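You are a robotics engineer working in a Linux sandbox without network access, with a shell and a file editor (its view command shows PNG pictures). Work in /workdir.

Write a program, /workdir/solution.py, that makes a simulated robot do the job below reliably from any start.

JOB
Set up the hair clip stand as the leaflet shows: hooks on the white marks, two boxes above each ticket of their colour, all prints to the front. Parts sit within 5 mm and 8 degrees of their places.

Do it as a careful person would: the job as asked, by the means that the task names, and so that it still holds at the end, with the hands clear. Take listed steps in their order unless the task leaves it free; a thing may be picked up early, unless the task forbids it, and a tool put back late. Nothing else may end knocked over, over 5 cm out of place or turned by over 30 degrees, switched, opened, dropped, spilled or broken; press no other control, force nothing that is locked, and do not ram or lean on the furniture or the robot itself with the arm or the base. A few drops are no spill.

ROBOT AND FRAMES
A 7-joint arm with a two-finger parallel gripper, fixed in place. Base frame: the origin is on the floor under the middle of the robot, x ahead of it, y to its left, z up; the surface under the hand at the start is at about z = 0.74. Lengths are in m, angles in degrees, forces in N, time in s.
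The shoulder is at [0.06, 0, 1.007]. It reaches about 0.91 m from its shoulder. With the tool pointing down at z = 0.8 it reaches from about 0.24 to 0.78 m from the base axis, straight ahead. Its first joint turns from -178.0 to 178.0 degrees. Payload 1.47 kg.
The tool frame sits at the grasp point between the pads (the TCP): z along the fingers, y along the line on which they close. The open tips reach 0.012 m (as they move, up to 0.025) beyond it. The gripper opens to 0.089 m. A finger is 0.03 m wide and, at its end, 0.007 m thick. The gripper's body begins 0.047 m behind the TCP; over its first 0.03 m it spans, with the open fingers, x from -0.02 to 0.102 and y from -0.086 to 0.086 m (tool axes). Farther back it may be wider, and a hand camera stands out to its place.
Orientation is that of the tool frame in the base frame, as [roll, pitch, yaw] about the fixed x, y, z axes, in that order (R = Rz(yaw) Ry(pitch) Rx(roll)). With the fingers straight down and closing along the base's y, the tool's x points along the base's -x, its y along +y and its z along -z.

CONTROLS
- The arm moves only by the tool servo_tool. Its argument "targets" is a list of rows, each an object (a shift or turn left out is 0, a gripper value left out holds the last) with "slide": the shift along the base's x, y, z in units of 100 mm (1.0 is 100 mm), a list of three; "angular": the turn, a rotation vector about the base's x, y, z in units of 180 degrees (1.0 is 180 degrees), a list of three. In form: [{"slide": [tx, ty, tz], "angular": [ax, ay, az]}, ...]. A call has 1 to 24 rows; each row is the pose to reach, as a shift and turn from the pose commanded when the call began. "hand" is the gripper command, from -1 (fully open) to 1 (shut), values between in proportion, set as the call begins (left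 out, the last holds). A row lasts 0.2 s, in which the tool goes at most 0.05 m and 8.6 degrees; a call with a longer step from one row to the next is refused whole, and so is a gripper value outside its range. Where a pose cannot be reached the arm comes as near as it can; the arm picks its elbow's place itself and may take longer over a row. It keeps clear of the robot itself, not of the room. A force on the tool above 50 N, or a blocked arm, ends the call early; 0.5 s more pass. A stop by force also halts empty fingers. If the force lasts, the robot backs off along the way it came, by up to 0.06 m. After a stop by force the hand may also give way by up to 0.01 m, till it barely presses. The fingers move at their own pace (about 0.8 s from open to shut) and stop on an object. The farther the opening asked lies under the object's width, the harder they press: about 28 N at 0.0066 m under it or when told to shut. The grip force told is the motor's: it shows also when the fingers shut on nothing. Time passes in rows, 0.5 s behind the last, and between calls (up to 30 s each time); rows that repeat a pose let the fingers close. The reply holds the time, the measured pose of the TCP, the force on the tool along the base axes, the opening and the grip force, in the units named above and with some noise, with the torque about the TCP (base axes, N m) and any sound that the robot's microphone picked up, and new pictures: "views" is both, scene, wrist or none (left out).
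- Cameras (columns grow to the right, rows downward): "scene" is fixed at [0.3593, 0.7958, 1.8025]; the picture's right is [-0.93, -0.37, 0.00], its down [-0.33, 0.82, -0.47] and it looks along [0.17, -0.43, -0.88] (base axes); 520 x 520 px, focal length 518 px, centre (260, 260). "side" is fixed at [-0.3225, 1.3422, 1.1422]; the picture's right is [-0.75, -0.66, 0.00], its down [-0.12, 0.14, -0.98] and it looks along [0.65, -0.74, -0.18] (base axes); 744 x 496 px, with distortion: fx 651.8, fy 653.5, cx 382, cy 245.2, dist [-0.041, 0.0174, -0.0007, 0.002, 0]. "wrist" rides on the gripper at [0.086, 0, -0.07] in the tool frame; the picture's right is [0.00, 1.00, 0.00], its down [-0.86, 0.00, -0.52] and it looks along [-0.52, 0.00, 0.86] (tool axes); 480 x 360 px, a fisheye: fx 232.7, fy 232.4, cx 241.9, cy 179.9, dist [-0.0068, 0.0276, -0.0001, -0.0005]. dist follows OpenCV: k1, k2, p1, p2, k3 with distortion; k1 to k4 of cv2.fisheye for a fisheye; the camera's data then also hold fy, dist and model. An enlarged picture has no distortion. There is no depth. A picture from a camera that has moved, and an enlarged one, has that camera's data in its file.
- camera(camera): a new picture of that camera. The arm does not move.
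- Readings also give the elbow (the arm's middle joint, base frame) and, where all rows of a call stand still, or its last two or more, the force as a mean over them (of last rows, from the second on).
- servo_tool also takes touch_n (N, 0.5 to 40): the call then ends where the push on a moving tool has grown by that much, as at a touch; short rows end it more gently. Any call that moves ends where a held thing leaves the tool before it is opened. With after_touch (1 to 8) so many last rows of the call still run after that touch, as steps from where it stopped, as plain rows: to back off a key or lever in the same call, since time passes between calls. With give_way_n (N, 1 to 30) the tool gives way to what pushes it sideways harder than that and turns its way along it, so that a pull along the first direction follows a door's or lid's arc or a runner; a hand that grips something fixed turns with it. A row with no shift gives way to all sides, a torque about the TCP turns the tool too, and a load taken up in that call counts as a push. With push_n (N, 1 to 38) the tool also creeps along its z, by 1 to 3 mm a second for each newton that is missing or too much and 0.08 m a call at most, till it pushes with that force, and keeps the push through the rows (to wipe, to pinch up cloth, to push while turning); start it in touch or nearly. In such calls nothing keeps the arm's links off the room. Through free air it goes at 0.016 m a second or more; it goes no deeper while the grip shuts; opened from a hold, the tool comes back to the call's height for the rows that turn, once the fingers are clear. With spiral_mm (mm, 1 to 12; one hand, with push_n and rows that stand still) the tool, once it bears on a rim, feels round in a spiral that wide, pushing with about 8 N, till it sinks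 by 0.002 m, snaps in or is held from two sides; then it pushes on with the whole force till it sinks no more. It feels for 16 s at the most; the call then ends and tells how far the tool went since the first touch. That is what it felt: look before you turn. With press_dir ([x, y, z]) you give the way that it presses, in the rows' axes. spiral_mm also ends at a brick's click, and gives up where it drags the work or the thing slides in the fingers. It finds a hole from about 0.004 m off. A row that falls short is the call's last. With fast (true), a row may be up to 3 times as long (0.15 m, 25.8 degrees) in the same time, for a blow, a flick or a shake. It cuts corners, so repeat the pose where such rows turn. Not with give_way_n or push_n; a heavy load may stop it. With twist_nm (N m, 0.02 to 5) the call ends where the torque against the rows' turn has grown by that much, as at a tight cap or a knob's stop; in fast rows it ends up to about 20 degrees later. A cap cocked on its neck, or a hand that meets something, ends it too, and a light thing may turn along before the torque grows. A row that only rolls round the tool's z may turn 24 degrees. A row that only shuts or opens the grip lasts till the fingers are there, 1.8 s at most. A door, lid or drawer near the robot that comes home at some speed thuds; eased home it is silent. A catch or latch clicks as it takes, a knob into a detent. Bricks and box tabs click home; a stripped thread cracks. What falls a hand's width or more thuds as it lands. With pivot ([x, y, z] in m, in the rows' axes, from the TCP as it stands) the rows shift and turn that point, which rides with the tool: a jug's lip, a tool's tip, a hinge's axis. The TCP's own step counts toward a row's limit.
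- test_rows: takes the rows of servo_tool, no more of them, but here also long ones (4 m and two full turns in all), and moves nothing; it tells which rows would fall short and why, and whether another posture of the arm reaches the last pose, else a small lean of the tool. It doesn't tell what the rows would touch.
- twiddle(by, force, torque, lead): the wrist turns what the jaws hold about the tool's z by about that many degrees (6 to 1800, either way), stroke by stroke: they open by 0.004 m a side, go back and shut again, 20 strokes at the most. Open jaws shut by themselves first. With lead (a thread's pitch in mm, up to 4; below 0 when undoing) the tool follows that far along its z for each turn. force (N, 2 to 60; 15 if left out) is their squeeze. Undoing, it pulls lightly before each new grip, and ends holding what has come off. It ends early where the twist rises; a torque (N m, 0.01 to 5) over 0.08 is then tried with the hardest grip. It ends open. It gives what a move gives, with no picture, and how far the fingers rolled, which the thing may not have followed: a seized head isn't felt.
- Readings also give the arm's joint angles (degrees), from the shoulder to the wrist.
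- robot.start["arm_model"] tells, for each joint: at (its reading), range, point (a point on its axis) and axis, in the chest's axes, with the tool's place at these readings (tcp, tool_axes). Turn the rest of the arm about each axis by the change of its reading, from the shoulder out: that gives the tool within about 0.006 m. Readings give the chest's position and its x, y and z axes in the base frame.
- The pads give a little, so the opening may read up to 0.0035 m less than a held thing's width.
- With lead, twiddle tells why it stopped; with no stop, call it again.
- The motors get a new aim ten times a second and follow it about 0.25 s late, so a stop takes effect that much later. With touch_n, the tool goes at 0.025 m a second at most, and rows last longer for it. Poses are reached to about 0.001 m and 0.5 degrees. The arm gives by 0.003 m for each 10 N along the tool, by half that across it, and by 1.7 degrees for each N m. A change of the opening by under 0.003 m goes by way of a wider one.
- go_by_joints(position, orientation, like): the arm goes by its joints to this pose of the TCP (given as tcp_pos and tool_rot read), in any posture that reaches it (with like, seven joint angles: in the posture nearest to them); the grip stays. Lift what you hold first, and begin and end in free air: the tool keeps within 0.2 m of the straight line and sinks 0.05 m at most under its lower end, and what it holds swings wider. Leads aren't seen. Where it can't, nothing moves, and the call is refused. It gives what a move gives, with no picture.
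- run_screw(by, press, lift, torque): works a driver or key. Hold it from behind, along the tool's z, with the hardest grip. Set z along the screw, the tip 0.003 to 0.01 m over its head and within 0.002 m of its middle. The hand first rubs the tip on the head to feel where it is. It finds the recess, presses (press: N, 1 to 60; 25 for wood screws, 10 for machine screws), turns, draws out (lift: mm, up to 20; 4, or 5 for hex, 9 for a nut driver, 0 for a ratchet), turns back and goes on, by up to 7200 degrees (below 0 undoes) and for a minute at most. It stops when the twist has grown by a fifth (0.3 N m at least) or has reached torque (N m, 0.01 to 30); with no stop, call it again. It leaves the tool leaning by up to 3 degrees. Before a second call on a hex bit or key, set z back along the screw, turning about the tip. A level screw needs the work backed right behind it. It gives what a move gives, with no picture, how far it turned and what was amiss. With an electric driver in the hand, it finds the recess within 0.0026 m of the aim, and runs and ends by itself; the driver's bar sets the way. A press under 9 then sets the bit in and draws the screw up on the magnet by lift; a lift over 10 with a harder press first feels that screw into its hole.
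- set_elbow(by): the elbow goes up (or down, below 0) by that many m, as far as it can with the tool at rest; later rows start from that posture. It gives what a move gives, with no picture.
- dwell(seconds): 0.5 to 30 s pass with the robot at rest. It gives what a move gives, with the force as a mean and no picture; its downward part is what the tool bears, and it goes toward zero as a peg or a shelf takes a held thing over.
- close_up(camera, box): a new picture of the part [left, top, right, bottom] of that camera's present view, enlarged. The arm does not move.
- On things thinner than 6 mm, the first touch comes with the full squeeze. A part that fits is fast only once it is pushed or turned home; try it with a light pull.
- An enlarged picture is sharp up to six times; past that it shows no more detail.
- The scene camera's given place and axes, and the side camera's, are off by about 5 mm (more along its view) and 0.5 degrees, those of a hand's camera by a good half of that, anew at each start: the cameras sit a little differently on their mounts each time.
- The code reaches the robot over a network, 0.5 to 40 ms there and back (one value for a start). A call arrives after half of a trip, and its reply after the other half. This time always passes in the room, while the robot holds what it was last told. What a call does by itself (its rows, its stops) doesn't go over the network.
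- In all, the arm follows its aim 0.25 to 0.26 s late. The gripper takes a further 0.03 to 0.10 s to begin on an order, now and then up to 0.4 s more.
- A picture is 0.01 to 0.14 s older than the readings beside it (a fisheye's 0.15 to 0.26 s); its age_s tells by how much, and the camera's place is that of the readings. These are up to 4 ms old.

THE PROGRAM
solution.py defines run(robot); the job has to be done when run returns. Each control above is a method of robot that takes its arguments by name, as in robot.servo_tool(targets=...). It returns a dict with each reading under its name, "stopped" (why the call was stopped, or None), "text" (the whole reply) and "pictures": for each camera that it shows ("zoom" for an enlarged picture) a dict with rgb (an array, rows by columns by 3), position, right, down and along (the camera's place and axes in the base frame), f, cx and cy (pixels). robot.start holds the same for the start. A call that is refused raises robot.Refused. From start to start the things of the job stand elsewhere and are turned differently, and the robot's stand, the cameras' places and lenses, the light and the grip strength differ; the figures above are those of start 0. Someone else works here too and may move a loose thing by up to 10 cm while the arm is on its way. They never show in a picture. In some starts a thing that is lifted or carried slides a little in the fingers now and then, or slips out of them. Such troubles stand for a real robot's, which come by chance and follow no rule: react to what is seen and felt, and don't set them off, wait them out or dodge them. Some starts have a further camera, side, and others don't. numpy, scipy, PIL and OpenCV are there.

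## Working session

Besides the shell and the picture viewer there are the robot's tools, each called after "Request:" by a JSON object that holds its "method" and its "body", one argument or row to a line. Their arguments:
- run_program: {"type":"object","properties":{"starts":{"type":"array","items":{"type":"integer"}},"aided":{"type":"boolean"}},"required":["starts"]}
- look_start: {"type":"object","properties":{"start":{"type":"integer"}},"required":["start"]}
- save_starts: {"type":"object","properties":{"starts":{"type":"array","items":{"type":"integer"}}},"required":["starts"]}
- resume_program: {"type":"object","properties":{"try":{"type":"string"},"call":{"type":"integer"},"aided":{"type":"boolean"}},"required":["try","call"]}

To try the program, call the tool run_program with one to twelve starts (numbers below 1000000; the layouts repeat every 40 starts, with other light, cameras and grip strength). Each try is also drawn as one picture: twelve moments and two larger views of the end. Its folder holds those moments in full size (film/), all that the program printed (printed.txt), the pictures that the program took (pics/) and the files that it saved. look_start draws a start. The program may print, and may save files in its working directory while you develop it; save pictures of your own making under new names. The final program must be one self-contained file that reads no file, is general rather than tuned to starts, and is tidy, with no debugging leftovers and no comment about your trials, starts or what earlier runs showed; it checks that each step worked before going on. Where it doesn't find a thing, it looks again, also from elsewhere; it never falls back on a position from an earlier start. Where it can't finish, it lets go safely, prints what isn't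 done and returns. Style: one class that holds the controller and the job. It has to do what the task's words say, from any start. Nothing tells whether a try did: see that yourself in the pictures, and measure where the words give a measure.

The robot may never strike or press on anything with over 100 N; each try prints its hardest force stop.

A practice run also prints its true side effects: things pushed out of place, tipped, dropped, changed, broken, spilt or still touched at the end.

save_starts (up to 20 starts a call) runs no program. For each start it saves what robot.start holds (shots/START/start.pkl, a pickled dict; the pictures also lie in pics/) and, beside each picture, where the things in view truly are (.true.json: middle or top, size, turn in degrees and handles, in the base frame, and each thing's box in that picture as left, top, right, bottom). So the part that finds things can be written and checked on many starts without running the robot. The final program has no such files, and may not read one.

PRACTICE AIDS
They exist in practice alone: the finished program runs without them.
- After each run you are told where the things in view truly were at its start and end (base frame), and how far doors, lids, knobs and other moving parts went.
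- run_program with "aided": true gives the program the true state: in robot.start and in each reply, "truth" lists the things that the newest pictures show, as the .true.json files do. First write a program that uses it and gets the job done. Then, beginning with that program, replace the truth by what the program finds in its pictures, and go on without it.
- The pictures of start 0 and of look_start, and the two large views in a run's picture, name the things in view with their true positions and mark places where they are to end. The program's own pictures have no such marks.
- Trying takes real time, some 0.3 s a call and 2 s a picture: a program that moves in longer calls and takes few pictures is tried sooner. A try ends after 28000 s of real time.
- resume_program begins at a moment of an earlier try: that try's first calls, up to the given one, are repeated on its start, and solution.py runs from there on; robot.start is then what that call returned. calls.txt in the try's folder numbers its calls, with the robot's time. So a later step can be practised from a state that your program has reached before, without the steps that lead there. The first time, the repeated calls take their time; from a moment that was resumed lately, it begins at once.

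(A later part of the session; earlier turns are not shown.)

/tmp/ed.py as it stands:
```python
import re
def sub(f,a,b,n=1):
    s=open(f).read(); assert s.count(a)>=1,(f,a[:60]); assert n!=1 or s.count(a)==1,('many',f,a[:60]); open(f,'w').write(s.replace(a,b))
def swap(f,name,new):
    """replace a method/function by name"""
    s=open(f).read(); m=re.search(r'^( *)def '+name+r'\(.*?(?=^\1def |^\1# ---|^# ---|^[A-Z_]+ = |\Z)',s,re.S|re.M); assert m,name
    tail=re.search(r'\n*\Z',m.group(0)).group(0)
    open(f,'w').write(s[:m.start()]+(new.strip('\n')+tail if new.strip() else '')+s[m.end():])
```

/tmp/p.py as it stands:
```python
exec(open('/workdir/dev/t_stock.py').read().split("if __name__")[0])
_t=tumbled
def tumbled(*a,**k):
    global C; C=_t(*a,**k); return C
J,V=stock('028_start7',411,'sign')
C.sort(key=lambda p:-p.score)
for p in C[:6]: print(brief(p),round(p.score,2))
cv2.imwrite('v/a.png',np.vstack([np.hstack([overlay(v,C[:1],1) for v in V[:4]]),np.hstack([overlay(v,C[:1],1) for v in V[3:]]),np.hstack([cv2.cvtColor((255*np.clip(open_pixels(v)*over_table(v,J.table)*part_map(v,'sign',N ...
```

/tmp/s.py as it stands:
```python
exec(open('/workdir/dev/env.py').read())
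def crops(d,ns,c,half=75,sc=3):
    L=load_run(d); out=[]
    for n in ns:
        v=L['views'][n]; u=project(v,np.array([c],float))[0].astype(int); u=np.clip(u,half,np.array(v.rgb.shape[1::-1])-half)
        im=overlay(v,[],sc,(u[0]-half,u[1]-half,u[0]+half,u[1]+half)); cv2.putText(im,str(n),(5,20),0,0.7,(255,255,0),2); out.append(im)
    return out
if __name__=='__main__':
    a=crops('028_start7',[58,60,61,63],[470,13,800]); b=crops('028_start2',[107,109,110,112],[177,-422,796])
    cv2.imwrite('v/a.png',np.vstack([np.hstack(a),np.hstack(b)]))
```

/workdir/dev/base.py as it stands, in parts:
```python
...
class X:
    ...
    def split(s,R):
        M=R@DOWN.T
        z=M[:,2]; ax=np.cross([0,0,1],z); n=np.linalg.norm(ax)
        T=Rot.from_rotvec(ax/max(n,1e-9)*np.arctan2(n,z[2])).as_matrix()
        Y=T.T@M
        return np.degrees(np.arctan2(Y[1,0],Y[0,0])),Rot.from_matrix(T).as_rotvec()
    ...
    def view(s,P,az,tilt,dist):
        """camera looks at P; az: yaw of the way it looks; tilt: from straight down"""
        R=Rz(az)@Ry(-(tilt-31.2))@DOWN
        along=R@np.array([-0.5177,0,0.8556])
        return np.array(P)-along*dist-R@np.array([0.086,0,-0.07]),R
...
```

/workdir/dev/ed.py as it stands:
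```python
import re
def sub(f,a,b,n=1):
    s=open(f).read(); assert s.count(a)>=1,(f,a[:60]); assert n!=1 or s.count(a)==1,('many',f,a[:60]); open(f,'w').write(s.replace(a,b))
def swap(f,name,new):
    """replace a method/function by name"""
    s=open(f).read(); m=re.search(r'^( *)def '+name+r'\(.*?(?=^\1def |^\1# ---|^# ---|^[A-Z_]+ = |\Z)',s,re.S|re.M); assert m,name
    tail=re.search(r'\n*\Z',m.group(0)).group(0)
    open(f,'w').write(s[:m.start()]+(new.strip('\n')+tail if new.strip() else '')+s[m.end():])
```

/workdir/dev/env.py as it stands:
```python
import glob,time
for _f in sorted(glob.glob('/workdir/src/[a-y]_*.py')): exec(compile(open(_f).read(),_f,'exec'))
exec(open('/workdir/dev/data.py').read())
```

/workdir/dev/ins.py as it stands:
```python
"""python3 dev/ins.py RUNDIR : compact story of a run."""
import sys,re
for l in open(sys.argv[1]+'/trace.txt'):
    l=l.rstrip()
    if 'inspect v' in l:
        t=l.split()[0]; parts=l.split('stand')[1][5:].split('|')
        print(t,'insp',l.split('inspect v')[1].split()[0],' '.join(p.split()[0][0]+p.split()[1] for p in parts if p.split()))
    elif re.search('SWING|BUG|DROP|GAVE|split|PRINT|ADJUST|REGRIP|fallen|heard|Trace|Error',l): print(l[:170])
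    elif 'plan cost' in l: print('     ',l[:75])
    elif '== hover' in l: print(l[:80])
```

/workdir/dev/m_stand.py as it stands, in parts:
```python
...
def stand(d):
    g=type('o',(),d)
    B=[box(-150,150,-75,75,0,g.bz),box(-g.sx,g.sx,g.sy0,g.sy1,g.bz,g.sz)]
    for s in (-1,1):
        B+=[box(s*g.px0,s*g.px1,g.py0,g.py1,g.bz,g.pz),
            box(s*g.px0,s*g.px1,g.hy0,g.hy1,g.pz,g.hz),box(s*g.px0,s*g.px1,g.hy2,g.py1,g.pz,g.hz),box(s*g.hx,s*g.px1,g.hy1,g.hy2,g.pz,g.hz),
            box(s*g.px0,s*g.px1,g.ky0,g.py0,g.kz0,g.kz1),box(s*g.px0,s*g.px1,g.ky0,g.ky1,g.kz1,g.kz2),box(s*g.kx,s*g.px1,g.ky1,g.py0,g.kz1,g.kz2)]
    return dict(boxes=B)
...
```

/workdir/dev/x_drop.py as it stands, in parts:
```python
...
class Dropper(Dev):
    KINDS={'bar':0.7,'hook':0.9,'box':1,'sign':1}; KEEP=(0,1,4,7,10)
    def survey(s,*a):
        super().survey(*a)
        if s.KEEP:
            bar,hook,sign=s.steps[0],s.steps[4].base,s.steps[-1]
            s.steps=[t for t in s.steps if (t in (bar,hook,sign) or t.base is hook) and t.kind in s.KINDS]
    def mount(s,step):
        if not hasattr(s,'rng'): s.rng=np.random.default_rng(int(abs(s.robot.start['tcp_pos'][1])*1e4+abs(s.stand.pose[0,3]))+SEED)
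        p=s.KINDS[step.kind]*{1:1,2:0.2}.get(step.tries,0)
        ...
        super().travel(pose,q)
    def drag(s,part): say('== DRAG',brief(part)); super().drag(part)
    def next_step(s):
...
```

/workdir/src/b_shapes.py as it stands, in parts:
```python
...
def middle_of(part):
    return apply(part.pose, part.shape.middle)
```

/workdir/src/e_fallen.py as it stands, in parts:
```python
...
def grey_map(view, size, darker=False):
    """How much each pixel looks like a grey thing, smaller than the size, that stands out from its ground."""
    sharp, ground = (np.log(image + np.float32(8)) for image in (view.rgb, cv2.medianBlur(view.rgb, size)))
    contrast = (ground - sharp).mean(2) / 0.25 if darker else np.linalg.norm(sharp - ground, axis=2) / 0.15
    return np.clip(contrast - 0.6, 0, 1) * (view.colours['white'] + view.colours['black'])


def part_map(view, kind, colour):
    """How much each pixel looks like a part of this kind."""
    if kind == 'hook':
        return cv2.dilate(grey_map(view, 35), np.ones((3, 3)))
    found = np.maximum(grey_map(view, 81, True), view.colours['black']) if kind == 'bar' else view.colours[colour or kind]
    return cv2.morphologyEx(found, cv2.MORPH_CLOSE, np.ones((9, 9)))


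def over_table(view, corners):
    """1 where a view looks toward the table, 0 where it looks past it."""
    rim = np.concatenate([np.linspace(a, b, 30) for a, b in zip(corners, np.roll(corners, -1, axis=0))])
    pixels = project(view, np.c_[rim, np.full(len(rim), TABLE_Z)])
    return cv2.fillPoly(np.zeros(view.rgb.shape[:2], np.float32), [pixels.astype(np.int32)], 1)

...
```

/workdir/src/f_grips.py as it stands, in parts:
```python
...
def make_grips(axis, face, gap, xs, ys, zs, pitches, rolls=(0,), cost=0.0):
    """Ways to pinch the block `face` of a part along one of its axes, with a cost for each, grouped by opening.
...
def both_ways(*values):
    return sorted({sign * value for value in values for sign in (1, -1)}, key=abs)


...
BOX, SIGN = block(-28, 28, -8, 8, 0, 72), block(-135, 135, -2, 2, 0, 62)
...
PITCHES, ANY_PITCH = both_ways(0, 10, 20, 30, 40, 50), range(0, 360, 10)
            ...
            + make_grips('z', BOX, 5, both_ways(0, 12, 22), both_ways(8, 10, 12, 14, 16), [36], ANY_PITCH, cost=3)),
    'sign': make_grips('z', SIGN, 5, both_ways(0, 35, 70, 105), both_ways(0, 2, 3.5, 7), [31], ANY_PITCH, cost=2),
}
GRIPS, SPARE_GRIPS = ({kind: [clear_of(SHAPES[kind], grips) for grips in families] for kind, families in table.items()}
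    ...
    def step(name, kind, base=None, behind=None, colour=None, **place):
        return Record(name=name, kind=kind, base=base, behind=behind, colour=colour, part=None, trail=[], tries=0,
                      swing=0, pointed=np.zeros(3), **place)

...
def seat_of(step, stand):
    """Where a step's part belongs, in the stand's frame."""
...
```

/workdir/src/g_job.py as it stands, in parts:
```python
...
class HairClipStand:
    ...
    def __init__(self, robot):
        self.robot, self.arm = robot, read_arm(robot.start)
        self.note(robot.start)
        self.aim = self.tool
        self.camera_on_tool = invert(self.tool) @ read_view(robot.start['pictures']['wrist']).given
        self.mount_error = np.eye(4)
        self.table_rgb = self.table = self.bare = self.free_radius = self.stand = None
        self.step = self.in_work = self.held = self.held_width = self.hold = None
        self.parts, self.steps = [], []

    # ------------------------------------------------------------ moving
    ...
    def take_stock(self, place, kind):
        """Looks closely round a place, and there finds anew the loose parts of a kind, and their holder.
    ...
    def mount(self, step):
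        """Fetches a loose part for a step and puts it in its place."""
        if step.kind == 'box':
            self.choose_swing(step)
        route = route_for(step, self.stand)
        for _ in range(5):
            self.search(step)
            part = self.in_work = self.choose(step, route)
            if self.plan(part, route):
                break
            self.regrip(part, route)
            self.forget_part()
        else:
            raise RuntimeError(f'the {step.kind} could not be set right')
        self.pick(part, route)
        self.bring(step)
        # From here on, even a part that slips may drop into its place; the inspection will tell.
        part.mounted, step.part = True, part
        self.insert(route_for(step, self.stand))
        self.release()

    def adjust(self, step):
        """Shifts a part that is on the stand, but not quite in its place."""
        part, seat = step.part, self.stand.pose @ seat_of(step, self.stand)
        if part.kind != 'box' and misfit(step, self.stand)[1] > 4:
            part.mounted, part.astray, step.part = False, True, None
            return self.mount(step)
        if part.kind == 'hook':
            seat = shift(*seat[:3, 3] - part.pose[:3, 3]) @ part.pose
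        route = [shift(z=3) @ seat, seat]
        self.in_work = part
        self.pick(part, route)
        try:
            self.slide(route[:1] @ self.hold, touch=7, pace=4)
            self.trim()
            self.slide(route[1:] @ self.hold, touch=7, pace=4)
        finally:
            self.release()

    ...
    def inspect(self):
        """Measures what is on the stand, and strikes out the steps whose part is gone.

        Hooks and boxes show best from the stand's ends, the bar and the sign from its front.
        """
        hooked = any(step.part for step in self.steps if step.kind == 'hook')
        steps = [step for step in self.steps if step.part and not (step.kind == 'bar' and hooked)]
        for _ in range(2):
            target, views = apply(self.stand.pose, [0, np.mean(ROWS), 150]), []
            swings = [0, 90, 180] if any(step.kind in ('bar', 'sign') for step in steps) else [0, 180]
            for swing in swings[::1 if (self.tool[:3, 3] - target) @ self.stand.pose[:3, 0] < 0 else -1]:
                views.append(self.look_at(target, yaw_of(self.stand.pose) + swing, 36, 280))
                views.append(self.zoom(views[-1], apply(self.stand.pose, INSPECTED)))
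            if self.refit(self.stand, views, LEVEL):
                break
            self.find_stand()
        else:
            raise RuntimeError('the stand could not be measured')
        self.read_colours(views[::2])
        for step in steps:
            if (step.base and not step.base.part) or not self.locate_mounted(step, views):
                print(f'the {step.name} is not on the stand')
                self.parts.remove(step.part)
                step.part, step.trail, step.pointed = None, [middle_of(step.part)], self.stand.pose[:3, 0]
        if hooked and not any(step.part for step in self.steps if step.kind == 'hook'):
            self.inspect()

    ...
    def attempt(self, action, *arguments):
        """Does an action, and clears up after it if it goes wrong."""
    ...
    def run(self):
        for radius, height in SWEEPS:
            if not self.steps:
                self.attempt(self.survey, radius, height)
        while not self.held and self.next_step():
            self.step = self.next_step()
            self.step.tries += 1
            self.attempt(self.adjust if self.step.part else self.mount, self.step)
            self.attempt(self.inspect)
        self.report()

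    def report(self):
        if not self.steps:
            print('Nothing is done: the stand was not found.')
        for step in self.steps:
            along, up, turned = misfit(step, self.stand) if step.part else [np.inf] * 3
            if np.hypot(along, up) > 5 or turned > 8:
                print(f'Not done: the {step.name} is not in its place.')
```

View /workdir/v/a.png

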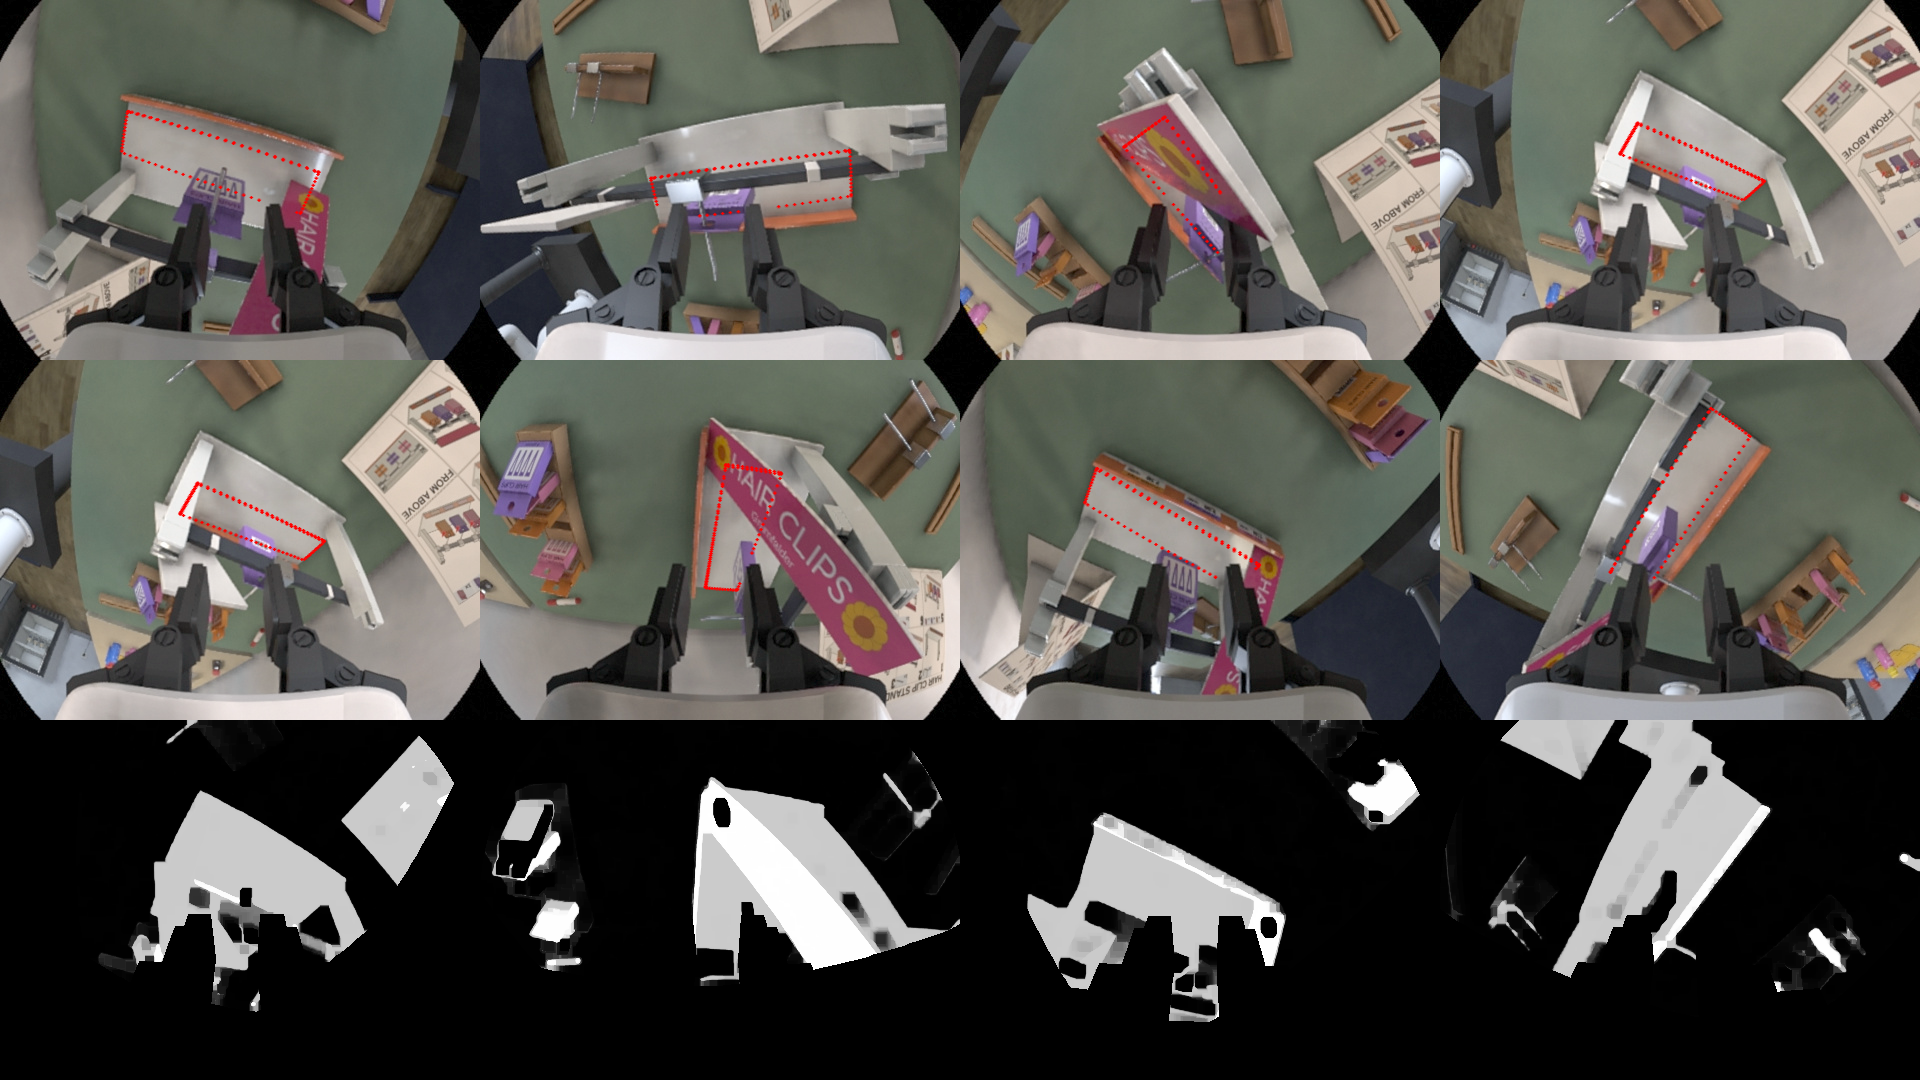

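```bash
cd /workdir; export OMP_NUM_THREADS=1 OPENBLAS_NUM_THREADS=1; cat /tmp/h0.txt; cat > /tmp/e.py <<'EOF'
exec(open('/workdir/dev/ed.py').read())
F='/workdir/src/e_fallen.py'
swap(F,'part_map','''
def part_map(view, kind, colour):
    """How much each pixel looks like a part of this kind; white says little where a white thing is known to be."""
    if kind == 'hook':
        return cv2.dilate(grey_map(view, 35), np.ones((3, 3)))
    if kind == 'bar':
        found = np.maximum(grey_map(view, 81, True), view.colours['black'])
    elif kind == 'sign':
        found = np.maximum(view.colours['magenta'] + view.colours['pink'], view.colours['sign'] * (0.5 + view.open / 2))
    else:
        found = view.colours[colour]
    return cv2.morphologyEx(found, cv2.MORPH_CLOSE, np.ones((9, 9)))
''')
EOF
python3 /tmp/e.py; (python3 dev/t_stock.py '028_start7 418 sign' '028_start7 425 sign' '028_start7 432 sign' '028_start7 439 sign' '028_start2 291 sign' > /tmp/h0.txt 2>&1 &); python3 /tmp/p.py;  python3 dev/t_stock.py '028_start24 89 sign' '028_start24 96 sign' '028_start24 103 sign' '028_start20 126 sign' ; sleep 5; cat /tmp/h0.txt
```

```text
028_start7 411 13s 7 missing {None: 1}
    truth [([0.49, 0.306, 0.873], 69.0, 82)]
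sign [539.2 341.4 931.1] [-179.8  -66.8   29.7] s=0.33/297 0.32
sign [493.4 155.1 808. ] [176.8   3.4 -87.4] s=0.27/490 0.3
sign [606.6 366.2 836.2] [-7.   8.6 25.7] s=0.21/467 0.29
sign [605.4 369.9 834.8] [-6.2  5.9 27.1] s=0.28/483 0.29
sign [490.7 154.2 814. ] [176.9   4.8 -85.9] s=0.24/498 0.28
sign [610.2 368.  817. ] [10.5  8.8 26.3] s=0.23/528 0.28
028_start24 89 15s 7 missing {}
    sign [ 603.7 -172.8  759.3] [ 78.8  -4.7 163.8] s=0.91/612 astray 
    truth [([0.605, -0.173, 0.759], 164.0, 78)]
    ok [-160.0, 17.2, 35.5] m0.84 6s
028_start24 96 13s 7 missing {}
    sign [ 674.9 -199.3  742. ] [ 90.   -0.  165.1] s=0.91/501 astray 
    truth [([0.676, -0.199, 0.742], 165.0, 90)]
    ok [-25.0, 11.9, 35.3] m0.70 6s
028_start24 103 11s 7 missing {}
    sign [ 693. -183.  742.] [ 90.   -0.  164.1] s=0.97/651 astray 
    truth [([0.694, -0.183, 0.742], 164.0, 90)]
    ok [11.9, 35.3] m0.70 4s
028_start20 126 11s 7 missing {}
    sign [366.6 146.9 747.3] [-97.   -0.4  80.7] s=0.64/444 astray 
    truth [([0.367, 0.147, 0.748], 81.0, 97)]
    FAIL no grip [-25.0, -25.0, 20.3, 12.6, 12.6] m1.01 33s
028_start7 418 17s 7 missing {None: 1}
    truth [([0.49, 0.306, 0.873], 69.0, 82)]
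028_start7 425 16s 7 missing {None: 1}
    truth [([0.49, 0.306, 0.873], 69.0, 82)]
028_start7 432 16s 7 missing {None: 1}
    truth [([0.49, 0.306, 0.873], 69.0, 82)]
028_start7 439 9s 7 missing {None: 1}
    truth [([0.49, 0.306, 0.873], 69.0, 82)]
028_start2 291 10s 7 missing {None: 1}
    truth [([0.29, -0.479, 0.773], 57.0, 85)]
.6 312.8 751.2] [172.8  -4.3 -77.6] s=0.88/461 astray 
    ok [6.8, 6.4, 3.3] m1.12 22s
028_start24 48 17s 3 missing {}
    hook [505.4 358.9 772.6] [ 0.4 -0.3 -8. ] s=0.86/235  
    hook [401.  373.1 774.3] [ 0.6  0.5 -8.2] s=0.81/245  
    hook [597.1 313.1 750.6] [174.3   0.4 -79.3] s=0.82/395 astray 
    ok [6.7, 6.4, 3.3] m1.10 32s
```

```bash
cd /workdir; cat > /tmp/e.py <<'EOF'
exec(open('/workdir/dev/ed.py').read())
G='/workdir/src/g_job.py'
sub(G,"""            self.attempt(self.inspect)
        self.report()""","""            if self.touched_stand or self.step.tries > 2:
                self.attempt(self.inspect)
        self.report()""")
sub(G,"        self.parts, self.steps = [], []\n","        self.parts, self.steps, self.touched_stand = [], [], False\n")
sub(G,"        part.mounted, step.part = True, part\n","        part.mounted, step.part, self.touched_stand = True, part, True\n")
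sub(G,'''        part, seat = step.part, self.stand.pose @ seat_of(step, self.stand)
''','''        part, seat, self.touched_stand = step.part, self.stand.pose @ seat_of(step, self.stand), True
''')
sub(G,'''        if hooked and not any(step.part for step in self.steps if step.kind == 'hook'):
''','''        self.touched_stand = False
        if hooked and not any(step.part for step in self.steps if step.kind == 'hook'):
''')
sub('/workdir/src/f_grips.py',"""    'sign': make_grips('z', SIGN, 5, both_ways(0, 35, 70, 105), both_ways(0, 2, 3.5, 7), [31], ANY_PITCH, cost=2),
""","""    'sign': (make_grips('z', SIGN, 5, both_ways(0, 35, 70, 105), both_ways(0, 2, 3.5, 7), [31], ANY_PITCH, cost=2)
             + make_grips('y', SIGN, 6, both_ways(80, 100, 120), [0], (15, 31, 47), ANY_PITCH, cost=4)),
""")
X='/workdir/dev/x_drop.py'
sub(X,"KINDS={'bar':0.7,'hook':0.9,'box':1,'sign':1}","KINDS={'bar':0.8,'hook':1,'box':1}")
sub(X,"    def drag(s,part):","""    def take_stock(s,place,kind):
        if s.step:
            s.step.looks=getattr(s.step,'looks',0)+(not any(middle_of(p)[0]==place[0] for p in s.parts) or 1)
            if s.step.looks>7: s.step.tries=max(4,s.step.tries); raise RuntimeError('enough looks')
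        super().take_stock(place,kind)
    def drag(s,part):""")
EOF
python3 /tmp/e.py; ./build.sh dev/x_drop.py
```

```text
(no output)
```

Request:
{"method": "run_program", "body": {
  "starts": [0,17,23,30],
  "aided": true
}}

```text
start 0: the program ran to its end; ended at 931 s after 470 calls; force stops 0; side effects: none; picture: runs/029_start0/film.png
truly, at the start (base frame, m): peg stand middle [0.575, 0.263, 0.85], turned -172.0 degrees; hook bar middle [0.502, 0.601, 0.755], turned 2.0 degrees; header sign middle [0.517, -0.244, 0.775], turned -166.0 degrees; bar hook middle [0.358, 0.424, 0.752], turned -54.0 degrees; hair clip box middle [0.417, -0.094, 0.794], turned -98.0 degrees; hair clip box middle [0.548, -0.112, 0.794], turned -98.0 degrees; bar hook middle [0.442, 0.439, 0.773], turned -11.0 degrees; hair clip box middle [0.373, -0.088, 0.794], turned -98.0 degrees; hair clip box middle [0.504, -0.106, 0.794], turned -98.0 degrees; bar hook middle [0.496, 0.429, 0.773], turned -11.0 degrees; hair clip box middle [0.461, -0.1, 0.794], turned -98.0 degrees; hair clip box middle [0.591, -0.118, 0.794], turned -98.0 degrees
truly, at the end (base frame, m): peg stand middle [0.575, 0.263, 0.85], turned -172.0 degrees; hook bar middle [0.579, 0.233, 0.901], turned 8.0 degrees; header sign middle [0.517, -0.244, 0.775], turned -166.0 degrees; bar hook middle [0.629, 0.186, 0.757], turned -154.0 degrees; hair clip box middle [0.417, -0.094, 0.794], turned -98.0 degrees; hair clip box middle [0.548, -0.112, 0.794], turned -98.0 degrees; bar hook middle [0.574, 0.273, 0.9], turned -172.0 degrees; hair clip box middle [0.373, -0.088, 0.794], turned -98.0 degrees; hair clip box middle [0.505, -0.106, 0.794], turned -98.0 degrees; bar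 hook middle [0.496, 0.429, 0.773], turned -11.0 degrees; hair clip box middle [0.461, -0.1, 0.794], turned -98.0 degrees; hair clip box middle [0.591, -0.118, 0.794], turned -98.0 degrees; hook holder middle [0.448, 0.469, 0.762], turned -11.0 degrees
truly, parts that move: stapler arm turns from 0 (shut) to 9 (open) degrees: -0 at the start, -0 to -0 on the way, -0 at the end
GAVE UP rear purple box
GAVE UP front purple box
DONE 931s b1 h3 b6 b6

start 17: the program ran to its end; ended at 628 s after 374 calls; force stops 0; side effects: none; picture: runs/029_start17/film.png
truly, at the start (base frame, m): peg stand middle [0.441, 0.291, 0.85], turned 0.0 degrees; hook bar middle [0.417, 0.673, 0.751], turned -6.0 degrees; header sign middle [0.423, -0.163, 0.775], turned 162.0 degrees; bar hook middle [0.254, 0.471, 0.761], turned -15.0 degrees; hair clip box middle [0.395, 0.033, 0.794], turned -91.0 degrees; hair clip box middle [0.527, 0.031, 0.794], turned -91.0 degrees; bar hook middle [0.341, 0.434, 0.773], turned 9.0 degrees; hair clip box middle [0.351, 0.034, 0.794], turned -91.0 degrees; hair clip box middle [0.483, 0.031, 0.794], turned -91.0 degrees; bar hook middle [0.395, 0.443, 0.773], turned 9.0 degrees; hair clip box middle [0.439, 0.032, 0.794], turned -91.0 degrees; hair clip box middle [0.571, 0.03, 0.794], turned -91.0 degrees; hook holder middle [0.336, 0.464, 0.762], turned 9.0 degrees
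truly, at the end (base frame, m): peg stand middle [0.441, 0.291, 0.85], turned 0.0 degrees; hook bar middle [0.441, 0.321, 0.901], turned 180.0 degrees; header sign middle [0.423, -0.163, 0.775], turned 162.0 degrees; bar hook middle [0.669, 0.309, 0.78], turned -2.0 degrees; hair clip box middle [0.395, 0.033, 0.794], turned -91.0 degrees; hair clip box middle [0.527, 0.031, 0.794], turned -91.0 degrees; bar hook middle [0.341, 0.434, 0.773], turned 9.0 degrees; hair clip box middle [0.441, 0.26, 0.854], turned -1.0 degrees; hair clip box middle [0.441, 0.283, 0.853], turned 0.0 degrees; bar hook middle [0.441, 0.281, 0.898], turned 0.0 degrees; hair clip box middle [0.439, 0.032, 0.794], turned -91.0 degrees; hair clip box middle [0.571, 0.03, 0.794], turned -91.0 degrees; slotted carton middle [0.461, 0.032, 0.756], turned -91.0 degrees; hook holder middle [0.336, 0.464, 0.762], turned 9.0 degrees; leaflet middle [0.749, 0.518, 0.873], turned -85.0 degrees
DONE 628s b2 h2 b2 b3

start 23: the program ran to its end; ended at 739 s after 360 calls; force stops 0; side effects: none; picture: runs/029_start23/film.png
truly, at the start (base frame, m): peg stand middle [0.478, 0.326, 0.85], turned 179.0 degrees; hook bar middle [0.491, 0.644, 0.751], turned 180.0 degrees; header sign middle [0.553, 0.0, 0.775], turned 161.0 degrees; bar hook middle [0.341, 0.52, 0.773], turned 14.0 degrees; hair clip box middle [0.37, 0.161, 0.794], turned -98.0 degrees; hair clip box middle [0.501, 0.144, 0.794], turned -98.0 degrees; bar hook middle [0.394, 0.533, 0.773], turned 14.0 degrees; hair clip box middle [0.327, 0.167, 0.794], turned -98.0 degrees; hair clip box middle [0.458, 0.15, 0.794], turned -98.0 degrees; bar hook middle [0.484, 0.555, 0.753], turned 84.0 degrees;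 hair clip box middle [0.414, 0.156, 0.794], turned -98.0 degrees; hair clip box middle [0.545, 0.138, 0.794], turned -98.0 degrees
truly, at the end (base frame, m): peg stand middle [0.478, 0.326, 0.85], turned 179.0 degrees; hook bar middle [0.479, 0.295, 0.901], turned 179.0 degrees; header sign middle [0.553, 0.0, 0.775], turned 161.0 degrees; bar hook middle [0.341, 0.52, 0.773], turned 14.0 degrees; hair clip box middle [0.37, 0.161, 0.794], turned -98.0 degrees; hair clip box middle [0.501, 0.144, 0.794], turned -98.0 degrees; bar hook middle [0.394, 0.533, 0.773], turned 14.0 degrees; hair clip box middle [0.327, 0.167, 0.794], turned -98.0 degrees; hair clip box middle [0.458, 0.15, 0.794], turned -98.0 degrees; bar hook middle [0.595, 0.277, 0.758], turned -4.0 degrees; hair clip box middle [0.414, 0.156, 0.794], turned -98.0 degrees; hair clip box middle [0.545, 0.138, 0.794], turned -98.0 degrees; slotted carton middle [0.436, 0.153, 0.756], turned -98.0 degrees; hook holder middle [0.387, 0.563, 0.762], turned 14.0 degrees
truly, parts that move: stapler arm turns from 0 (shut) to 9 (open) degrees: -0 at the start, -0 to -0 on the way, -0 at the end
GAVE UP hook over the purple ticket
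GAVE UP rear purple box
GAVE UP front purple box
DONE 739s b3 h6 b6 b6

start 30: the program ran to its end; ended at 748 s after 422 calls; force stops 0; side effects: none; picture: runs/029_start30/film.png
truly, at the start (base frame, m): peg stand middle [0.351, 0.379, 0.85], turned 169.0 degrees; hook bar middle [-0.001, 0.675, 0.755], turned 35.0 degrees; header sign middle [0.658, 0.12, 0.775], turned -155.0 degrees; bar hook middle [0.142, 0.524, 0.773], turned 75.0 degrees; hair clip box middle [0.505, 0.178, 0.794], turned -49.0 degrees; hair clip box middle [0.605, 0.264, 0.794], turned -49.0 degrees; bar hook middle [0.156, 0.577, 0.773], turned 75.0 degrees; hair clip box middle [0.472, 0.15, 0.794], turned -49.0 degrees; hair clip box middle [0.572, 0.236, 0.794], turned -49.0 degrees; bar hook middle [0.171, 0.63, 0.773], turned 75.0 degrees; hair clip box middle [0.538, 0.207, 0.794], turned -49.0 degrees; hair clip box middle [0.639, 0.293, 0.794], turned -49.0 degrees; hook holder middle [0.127, 0.585, 0.762], turned 75.0 degrees; bar holder middle [-0.001, 0.675, 0.745], turned 35.0 degrees
truly, at the end (base frame, m): peg stand middle [0.351, 0.379, 0.85], turned 169.0 degrees; hook bar middle [0.346, 0.35, 0.901], turned -11.0 degrees; header sign middle [0.658, 0.12, 0.775], turned -155.0 degrees; bar hook middle [0.211, 0.566, 0.749], turned 40.0 degrees; hair clip box middle [0.523, 0.159, 0.794], turned -43.0 degrees; hair clip box middle [0.613, 0.256, 0.794], turned -44.0 degrees; bar hook middle [0.353, 0.389, 0.898], turned 169.0 degrees; hair clip box middle [0.356, 0.41, 0.854], turned 170.0 degrees; hair clip box middle [0.352, 0.387, 0.853], turned 170.0 degrees; bar hook middle [0.171, 0.631, 0.773], turned 76.0 degrees; hair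 clip box middle [0.552, 0.191, 0.794], turned -44.0 degrees; hair clip box middle [0.644, 0.287, 0.794], turned -44.0 degrees; slotted carton middle [0.568, 0.207, 0.756], turned -44.0 degrees
DONE 748s b2 h3 b2 b3
```

```bash
cd /workdir; sed -i "s/SWING|BUG/DRAG|SWING|BUG/" dev/ins.py; for s in 0 23 17 30; do echo "#### $s"; python3 dev/ins.py runs/029_start$s | grep -v 'fallen.*v [0-9]* 3$' | grep -v 'plan cost' | cut -c1-125; done
```

```text
#### 0
[83] == hover bar [501.3 602.8 756. ] [  -0.2    0.  -178.3] s=0.81/1301 call 41
[128] insp 25 b-0.3
[128] == hover hook [358.6 424.2 754.8] [ 16.5  -0.7 -54.3] s=0.81/367 call 72
[144] DROP hook stage 0 0.65 at [  9. -87. 247.]
[147] PRINT the hook slipped out of the fingers
[186] fallen hook [632.1 181.7 772.9] [-11.9  -0.3  26.8] s=0.57/639 c=0.91 ERR [ 1.  -8.4 14.5] y-154 t166 v 33 7
[230] fallen hook [512.3 507.5 775.4] [ -0.1   1.5 168.4] s=0.50/565 c=0.72 ERR [ -0.3 -80.2   2.3] y-11 t1 v 40 7
[272] fallen hook [ 459.7 -278.4  846.2] [-130.8   41.4  -74.3] s=0.52/374 c=0.24 ERR [ 242.2  -62.8 -435.5] y-154 t166 v 47 
[309] fallen no hook v 54 7
[328] == hover hook [ 320.6 -198.3  745.8] [  9.6   0.4 -26.1] s=0.87/23 call 16
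[340] PRINT the hook is not where it was
[355] == hover hook [442.5 439.8 775.9] [ -0.2  -0.8 -11.1] s=0.80/337 call 174
[396] insp 75 b-0.3 h0.2
[396] == hover box/purple [ 504.7 -105.   794.4] [  0.    0.  -97.7] s=0.78/415 
[412] DROP box lift 0.58
[416] PRINT the box slipped out of the fingers
[454] fallen box/purple [ 500.7 -105.2  830.5] [167.7  -1.1  82. ] s=0.50/678 c=0.67 ERR [  0.9   3.4 -36.6] y-98 t0 v 81 7
[494] fallen no box v 88 7
[528] fallen no box v 95 7
[563] fallen no box v 102 7
[602] fallen no box v 109 7
[634] fallen no box v 116 7
[665] fallen no box v 123 7
[665] PRINT enough looks
[678] insp 130 b-0.3 h0.1
[678] GAVE UP rear purple box
[710] fallen no box v 134 7
[750] fallen no box v 141 7
[785] fallen no box v 148 7
[823] fallen no box v 155 7
[856] fallen no box v 162 7
[888] fallen no box v 169 7
[920] fallen no box v 176 7
[920] PRINT enough looks
[931] insp 183 b-0.3 h-0.2
[931] GAVE UP front purple box
[931] PRINT Not done: the rear purple box is not in its place.
[931] PRINT Not done: the front purple box is not in its place.
#### 23
[105] == hover bar [490.6 645.4 749.7] [ -0.1   0.  179.8] s=0.83/1599 call 50
[131] DROP bar stage 0 0.29 at [ -36. -246.  202.]
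[134] PRINT the bar slipped out of the fingers
[168] fallen bar [516.6 571.7 769.2] [-103.6  -11.  -176.3] s=0.61/1842 c=0.76 ERR [9.4 1.4 1.1] y-176 t90 v 25 7
[204] fallen bar [516.9 571.4 771.3] [-114.8  -10.7 -176.5] s=0.53/1767 c=0.62 ERR [ 9.5 -0.9  0.7] y-176 t90 v 32 7
[244] fallen bar [525.2 573.  768.2] [-100.1   10.9    3.8] s=0.75/1819 c=0.56 ERR [-0.6  0.9  0.2] y-176 t90 v 39 7
[244] == hover bar [525.2 573.  768.2] [ -79.9  -10.9 -176.2] s=0.75/1819 call 1
[267] DROP bar lift 0.74
[270] PRINT the bar slipped out of the fingers
[304] fallen bar [492.6 562.1 773.5] [-101.3  -12.1 -178.8] s=0.51/1776 c=0.65 ERR [24.6  1.6  0.7] y-179 t89 v 48 7
[340] fallen bar [516.4 562.7 769.4] [-101.   -11.6 -178.9] s=0.69/1778 c=0.65 ERR [0.5 0.7 0.4] y-179 t89 v 55 7
[340] == hover bar [516.4 562.7 769.4] [-101.   -11.6 -178.9] s=0.69/1778 call 1
[396] insp 68 b-1.1
[396] == hover hook [483.7 554.8 753.7] [16.  -0.5 83.5] s=0.86/366 call 196
[415] DROP hook stage 0 0.93 at [ -8. -32. 322.]
[418] PRINT the hook slipped out of the fingers
[462] fallen hook [594.1 267.1 763.5] [30.6 -6.1 -6.3] s=0.47/585 c=0.71 ERR [ 0.8 -5.8  9.7] y-4 t11 v 76 7
[507] fallen no hook v 83 7
[548] fallen no hook v 90 7
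[584] fallen no hook v 97 7
[634] fallen no hook v 104 7
[678] fallen hook [322.  600.  786.7] [ -14.7    1.6 -167.5] s=0.46/522 c=0.61 ERR [  0.8 -83.   -7.6] y14 t1 v 111 7
[722] fallen no hook v 118 7
[722] PRINT enough looks
[739] insp 125 b-1.0
[739] GAVE UP hook over the purple ticket
[739] GAVE UP rear purple box
[739] GAVE UP front purple box
[739] PRINT Not done: the hook over the purple ticket is not in its place.
[739] PRINT Not done: the rear purple box is not in its place.
[739] PRINT Not done: the front purple box is not in its place.
#### 17
[83] == hover bar [417.  674.5 750.3] [ 0.  -0.  -6.2] s=0.81/977 call 43
[104] DROP bar stage 0 0.64 at [ 31. 165. 299.]
[107] PRINT the bar slipped out of the fingers
[140] fallen bar [394.6 439.1 775. ] [ -77.9   -8.8 -174.7] s=0.61/1470 c=0.51 ERR [76.5  0.6 -0.2] y6 t84 v 21 7
[173] fallen bar [470.  446.2 764.7] [  94.5   -8.4 -174.5] s=0.84/1559 c=0.56 ERR [0.1 0.7 0.2] y6 t84 v 28 7
[173] == hover bar [470.  446.2 764.7] [ -85.5   -8.4 -174.5] s=0.84/1559 call 8
[260] insp 41 b-0.9
[260] == hover hook [254.3 471.8 762.4] [-11.4   0.2 -14.6] s=0.81/365 call 140
[279] DROP hook stage 1 0.34 at [  3.  -6. 296.]
[282] PRINT the hook slipped out of the fingers
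[301] == hover hook [395.4 443.6 773.6] [1.  0.1 9. ] s=0.97/146 call 167
[333] insp 60 b-0.9 h-0.1
[333] == hover box/purple [484.   31.6 794.4] [ -0.   -0.  -91.1] s=0.76/415 cal
[350] DROP box stage 0 0.85 at [  12. -121.  249.]
[353] PRINT the box slipped out of the fingers
[389] fallen box/purple [455.  169.1 791.1] [ -0.1  -0.1 -19.1] s=0.73/1286 c=1.01 ERR [-0.   0.1  1.1] y-19 t0 v 66 7
[389] == hover box/purple [455.  169.1 790.4] [ -0.   -0.  -19.2] s=0.75/1276 ca
[430] insp 79 b-0.9 h0.2 b-0.3
[430] == hover box/purple [351.5  33.7 794.4] [ -0.    0.  -90.8] s=0.76/683 cal
[454] DROP box stage 1 0.37 at [ -18. -119.  186.]
[458] PRINT the box slipped out of the fingers
[494] fallen box/purple [519.4 140.6 747.9] [89.9  0.3 42.1] s=0.80/1085 c=0.83 ERR [ 0.7 -0.1 -0.2] y-138 t90 v 87 7
[494] == REGRIP box/purple [519.4 140.6 748. ] [ -90.    -0.  -137.9] s=0.80/1084
[494] == hover box/purple [519.4 140.6 748. ] [ -90.    -0.  -137.9] s=0.80/1084
[554] fallen box/purple [449.4 140.4 748. ] [89.7  0.1 86.8] s=0.78/1252 c=0.86 ERR [ 0.4 -0.   0.4] y-93 t90 v 96 7
[554] == hover box/purple [449.4 140.4 748. ] [-90.   -0.  -93.2] s=0.78/1251 ca
[600] insp 109 b-0.9 h0.0 b-0.4 b-3.4
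[600] == ADJUST box
[600] == hover box/purple [441.6 257.4 854.2] [-1.6  2.2 -0.5] s=0.87/634 call 3
[628] insp 115 b-0.9 h0.0 b-0.6 b-1.0
#### 30
[86] == hover bar [ -2.2 675.3 755.4] [  -0.2    0.  -144.6] s=0.80/1140 call 43
[103] DROP bar stage 0 0.95 at [ 10.  -4. 348.]
[106] PRINT the bar slipped out of the fingers
[143] fallen bar [341.6 384.8 761.1] [-179.6   -0.3  172.3] s=0.85/1303 c=0.65 ERR [ 0.4 -0.2 -0.1] y-8 t0 v 21 7
[143] == hover bar [341.7 384.9 761. ] [  0.    0.  172.3] s=0.83/1168 call 73
[183] insp 34 b-0.1
[183] == hover hook [141.4 523.5 775.4] [-0.3  0.5 75.3] s=0.86/361 call 101
[197] DROP hook stage 0 0.34 at [ 127. -113.  181.]
[200] PRINT the hook slipped out of the fingers
[217] == hover hook [156.4 577.4 775.1] [ 0.5 -0.1 75.5] s=0.89/312 call 120
[238] PRINT the hook has shifted too far in the fingers
[259] == hover hook [595.4 -57.4 750.4] [10.5  0.2  2.3] s=0.88/275 call 145
[294] insp 58 b-0.1 h0.4
[294] == hover box/purple [571.3 235.1 794.4] [  0.    0.  -49.1] s=0.74/435 cal
[313] DROP box stage 0 0.74 at [-74. -58. 315.]
[316] PRINT the box slipped out of the fingers
[351] fallen box/purple [395.  325.4 758.2] [ 89.9  -0.5 -34.2] s=0.92/968 c=0.64 ERR [-0.5  0.2  1.1] y146 t90 v 64 7
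[351] == REGRIP box/purple [395.  325.4 758. ] [-90.    0.  145.8] s=0.92/953
[351] == hover box/purple [395.  325.4 758. ] [-90.    0.  145.8] s=0.92/953 cal
[375]   split jump [ 44.   3.   4. 142. 135.   7.  38.] [ 42.  -7.  19. 145. 118. -24.  62.]
[375]   split jump [ 44.   3.   4. 142. 135.   7.  38.] [ 43.  -2.  11. 143. 126.  -8.  50.]
[378]   split jump [ 46.  -1.   8. 143. 129.  -9.  48.] [ 42.  -7.  19. 145. 118. -24.  62.]
[379]   split jump [ 44.  -7.  16. 145. 118. -24.  61.] [ 39. -17.  34. 149. 101. -54.  85.]
[406] == hover box/purple [599.1 -61.  790.4] [-0.  0. -0.] s=0.80/524 call 230
[445] insp 82 b-0.1 h0.6 b-0.3
[445] == hover box/purple [470.3 150.8 794.4] [ -0.    0.  -49.2] s=0.89/36 call
[463] DROP box stage 0 0.37 at [-143.   95.  344.]
[466] PRINT the box slipped out of the fingers
[503] fallen box/purple [476.7 258.8 788.9] [  28.4    0.2 -153.6] s=0.78/962 c=0.79 ERR [0.4 0.4 0.8] y27 t28 v 88 7
[503] == REGRIP box/purple [476.7 258.8 788.9] [-28.4  -0.2  26.4] s=0.78/962
[503] == hover box/purple [476.7 258.8 788.9] [-28.4  -0.2  26.4] s=0.78/962 cal
[524] DROP box lift 0.43
[528] PRINT the box slipped out of the fingers
[571] fallen box/purple [455.3 239.7 749.9] [  88.1    0.2 -132.6] s=0.86/1067 c=0.52 ERR [ 0.7 -0.1  0.3] y47 t88 v 97 7
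[571] == REGRIP box/purple [455.3 239.7 749.9] [-88.1  -0.2  47.4] s=0.62/1031
[571] == DRAG box/purple [455.3 239.7 749.9] [-88.1  -0.2  47.4] s=0.62/1031
[627] fallen box/purple [439.  233.  748.3] [  89.8    0.4 -134.3] s=0.88/881 c=0.73 ERR [0.7 0.3 0.7] y46 t90 v 104 7
[627] == REGRIP box/purple [439.  232.9 748. ] [-90.   -0.   45.6] s=0.88/878
[627] == hover box/purple [439.  232.9 748. ] [-90.   -0.   45.6] s=0.88/878 cal
[697] fallen box/purple [369.8 199.2 748.2] [ -89.9   -0.1 -179.6] s=0.87/1273 c=0.87 ERR [ 0.2 -0.2 -0.2] y-179 t90 v 113 7
[697] == hover box/purple [369.8 199.2 748. ] [ -90.    -0.  -179.6] s=0.90/1274
[748] insp 126 b-0.1 h0.3 b-0.7 b-1.4
```

```bash
cd /workdir; grep -A14 '^\[416\] PRINT' runs/029_start0/trace.txt | cut -c1-170; grep -A8 '^\[282\] PRINT' runs/029_start17/trace.txt | cut -c1-170;  grep -A22 '^\[200\] PRINT' runs/029_start30/trace.txt | cut -c1-190; cat > /tmp/s2.py <<'EOF'
exec(open('/tmp/s.py').read().split("if __name__")[0])
a=crops('029_start0',[33,34,35,36,37,38],[629,186,757],75,2); b=crops('029_start23',[76,77,78,79,80,81],[595,277,758],75,2)
c=crops('029_start0',[81,82,83,84,85,86],[505,-106,794],75,2)
cv2.imwrite('v/a.png',np.vstack([np.hstack(a),np.hstack(b),np.hstack(c)]))
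EOF
python3 /tmp/s2.py
```

```text
[416] PRINT the box slipped out of the fingers
[420]   slide free end-goal [-1.3  0.3  0.9] F [ 0.1 -1.1  0.6] T [ 0.02 -0.   -0.01]
[420] STATE 218
[433] found carton [ 482.6 -102.2  756.9] [ -0.1   0.1 -97.9] s=0.78/293 c=1.04 v 81 ERR [-0.8  0.5  0.9] y-98 t0
[433] found box/pink [417.2 -93.3 796.5] [ -0.    0.3 -97.9] s=0.73/339 c=0.81 v 81 ERR [-0.7  0.1  2.5] y-98 t0
[433] found box/pink [ 548.3 -111.3  796. ] [  0.1   0.3 -97.9] s=0.77/232 c=0.63 v 81 ERR [-0.7  0.2  2. ] y-98 t0
[433] found box/purple [ 505.2 -105.7  795.3] [  0.3   0.3 -97.4] s=0.71/349 c=0.96 v 81 ERR [-0.3  0.2  1.3] y-98 t0
[433] found box/purple [373.5 -87.4 794.1] [  0.6   0.1 -98. ] s=0.74/415 c=0.62 v 81 ERR [-0.7  0.5  0.1] y-98 t0
[433] found box/orange [ 460.6 -100.3  795.2] [  0.1  -0.6 -97.7] s=0.87/275 c=0.69 v 81 ERR [ 0.4 -0.3  1.2] y-98 t0
[433] found box/orange [ 592.3 -117.5  796.4] [  0.9  -0.6 -97.5] s=0.70/261 c=0.77 v 81 ERR [-0.6  1.3  2.4] y-98 t0
[433] fallen box/purple [ 506.3 -113.   788.6] [-1.5 15.9 79.5] s=0.54/380 c=0.77 ERR [-4.9 -2.4 -7.1] y-98 t0 v 81 3
[454] found box/purple [ 505.  -105.7  795.3] [  0.1   0.3 -97.7] s=0.73/857 c=1.02 v 81 ERR [-0.3 -0.1  1.3] y-98 t0
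[454] fallen box/purple [ 500.7 -105.2  830.5] [167.7  -1.1  82. ] s=0.50/678 c=0.67 ERR [  0.9   3.4 -36.6] y-98 t0 v 81 7
[454]   fit box/pink [416.9 -93.6 794.4] [  0.    0.  -97.9] s=0.70/845 d [ 0.3 -0.2  0. ] [0.  0.  0.1] v [81, 82, 83] ERR [-0.4 -0.2  0.4] y-98 t0
[454]   print box 0.56
[282] PRINT the hook slipped out of the fingers
[286]   slide free end-goal [ 0.1  0.1 -0.6] F [-0.4 -1.3 -0.2] T [ 0.01  0.02 -0.01]
[286] STATE 159
[301] found hook [395.4 443.6 773.6] [1.  0.1 9. ] s=0.97/146 c=0.95 v 51 ERR [0.5 0.6 0.6] y9 t1
[301] found hook [332.  453.1 760.2] [-9.2  1.2 16.6] s=0.84/74 c=0.65 v 51 ERR [-2.9 22.7 -9.4] y9 t1
[301] == hover hook [395.4 443.6 773.6] [1.  0.1 9. ] s=0.97/146 call 167
[310]   way margin 1.14 stops 5 leads 3
[310]   fit hook [395.6 443.5 773.6] [1.  0.1 8.9] s=0.80/224 d [ 0.2 -0.2  0. ] [ 0. -0. -0.] v [54, 55] ERR [0.6 0.4 0.6] y9 t1
[310] plan cost 4.6 [-0.  0. 11.] [ 0.  0. -1.] [  55.   28.    0.   98.    1.   54. -134.]
[200] PRINT the hook slipped out of the fingers
[204]   slide free end-goal [ 0.1  0.2 -0.2] F [-0.9  0.4  0.2] T [ 0.03  0.03 -0.01]
[204] STATE 114
[217] found hook holder [126.6 585.2 762.2] [-0.  -0.  75.8] s=0.71/371 c=1.32 v 42 ERR [-0.1  1.4  0.2] y76 t0
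[217] found hook [210.5 565.6 751.1] [11.6  8.2 39.6] s=0.92/323 c=1.24 v 42 ERR [-0.9  0.4  1.9] y40 t15
[217] found hook [156.4 577.4 775.1] [ 0.5 -0.1 75.5] s=0.89/312 c=1.06 v 42 ERR [-0.7  0.5  2.1] y76 t1
[217] found hook [170.  630.8 775.3] [ 0.7 -0.2 75.5] s=0.85/303 c=1.09 v 42 ERR [-0.4  0.9  2.3] y76 t1
[217] == hover hook [156.4 577.4 775.1] [ 0.5 -0.1 75.5] s=0.89/312 call 120
[227]   fit hook [157.  577.7 775.1] [ 0.5 -0.1 76.1] s=0.73/234 d [ 0.1 -0.5  0. ] [0.  0.  0.5] v [45, 46] ERR [-0.3 -0.   2.1] y76 t1
[227] plan cost 5.3 [-0.  0. 11.] [ 0.  0. -1.] [84. 29.  0. 96.  1. 55.  8.]
[230]   slide free end-goal [-0.3 -0.   0.9] F [0.9 0.4 0.7] T [-0.01  0.01  0.01]
[232]   trim [ 0.3 -0.   0.9] [-0.4  0.8  0.3]
[233]   grip 15.5 F [0.0, 0.7, 0.7]
[238]   fit hook [ 351.7  388.5 1072.1] [ -0.1  -0.1 169.4] s=0.21/174 d [ 0.1 -0.  -8.7] [0. 0. 0.] v [47, 48] ERR [ 2.6 -1.   5.1] y170 t11
[238]   fit hook [ 351.8  388.4 1070.7] [ -0.1  -0.1 169.4] s=0.23/176 d [ 0.   0.  -5.1] [-0.  0. -0.] v [47, 48] ERR [ 2.4 -1.   3.7] y170 t11
[238]   fit hook [ 351.8  388.4 1069.9] [ -0.1  -0.1 169.4] s=0.22/176 d [-0.  0. -1.] [ 0. -0.  0.] v [47, 48] ERR [ 2.4 -1.   2.9] y170 t11
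[238]   fit hook [ 342.4  390.2 1082. ] [ -0.1  -1.4 169.4] s=0.33/214 d [ 9.1 -0.   9.9] [-0.  -1.3 -0. ] v [47, 48] ERR [12.3 -1.  14.7] y170 t11
[238] PRINT the hook has shifted too far in the fingers
[242]   TRUTH new small bubble bottle [0.916, -0.3, 0.799] 79.0 0
[242]   TRUTH new small bubble bottle [0.976, -0.24, 0.799] 79.0 0
[245]   stopped: stopped in row 5: the force on the tool changed by [-0.1, -0.3, 0.9] at [0.601, -0.0252, 0.7926] call 137
[245]   slide touch end-goal [-0.5  0.2 18.4] F [0.  0.3 0.9] T [-0.01 -0.02 -0.  ]
[248] STATE 139
```

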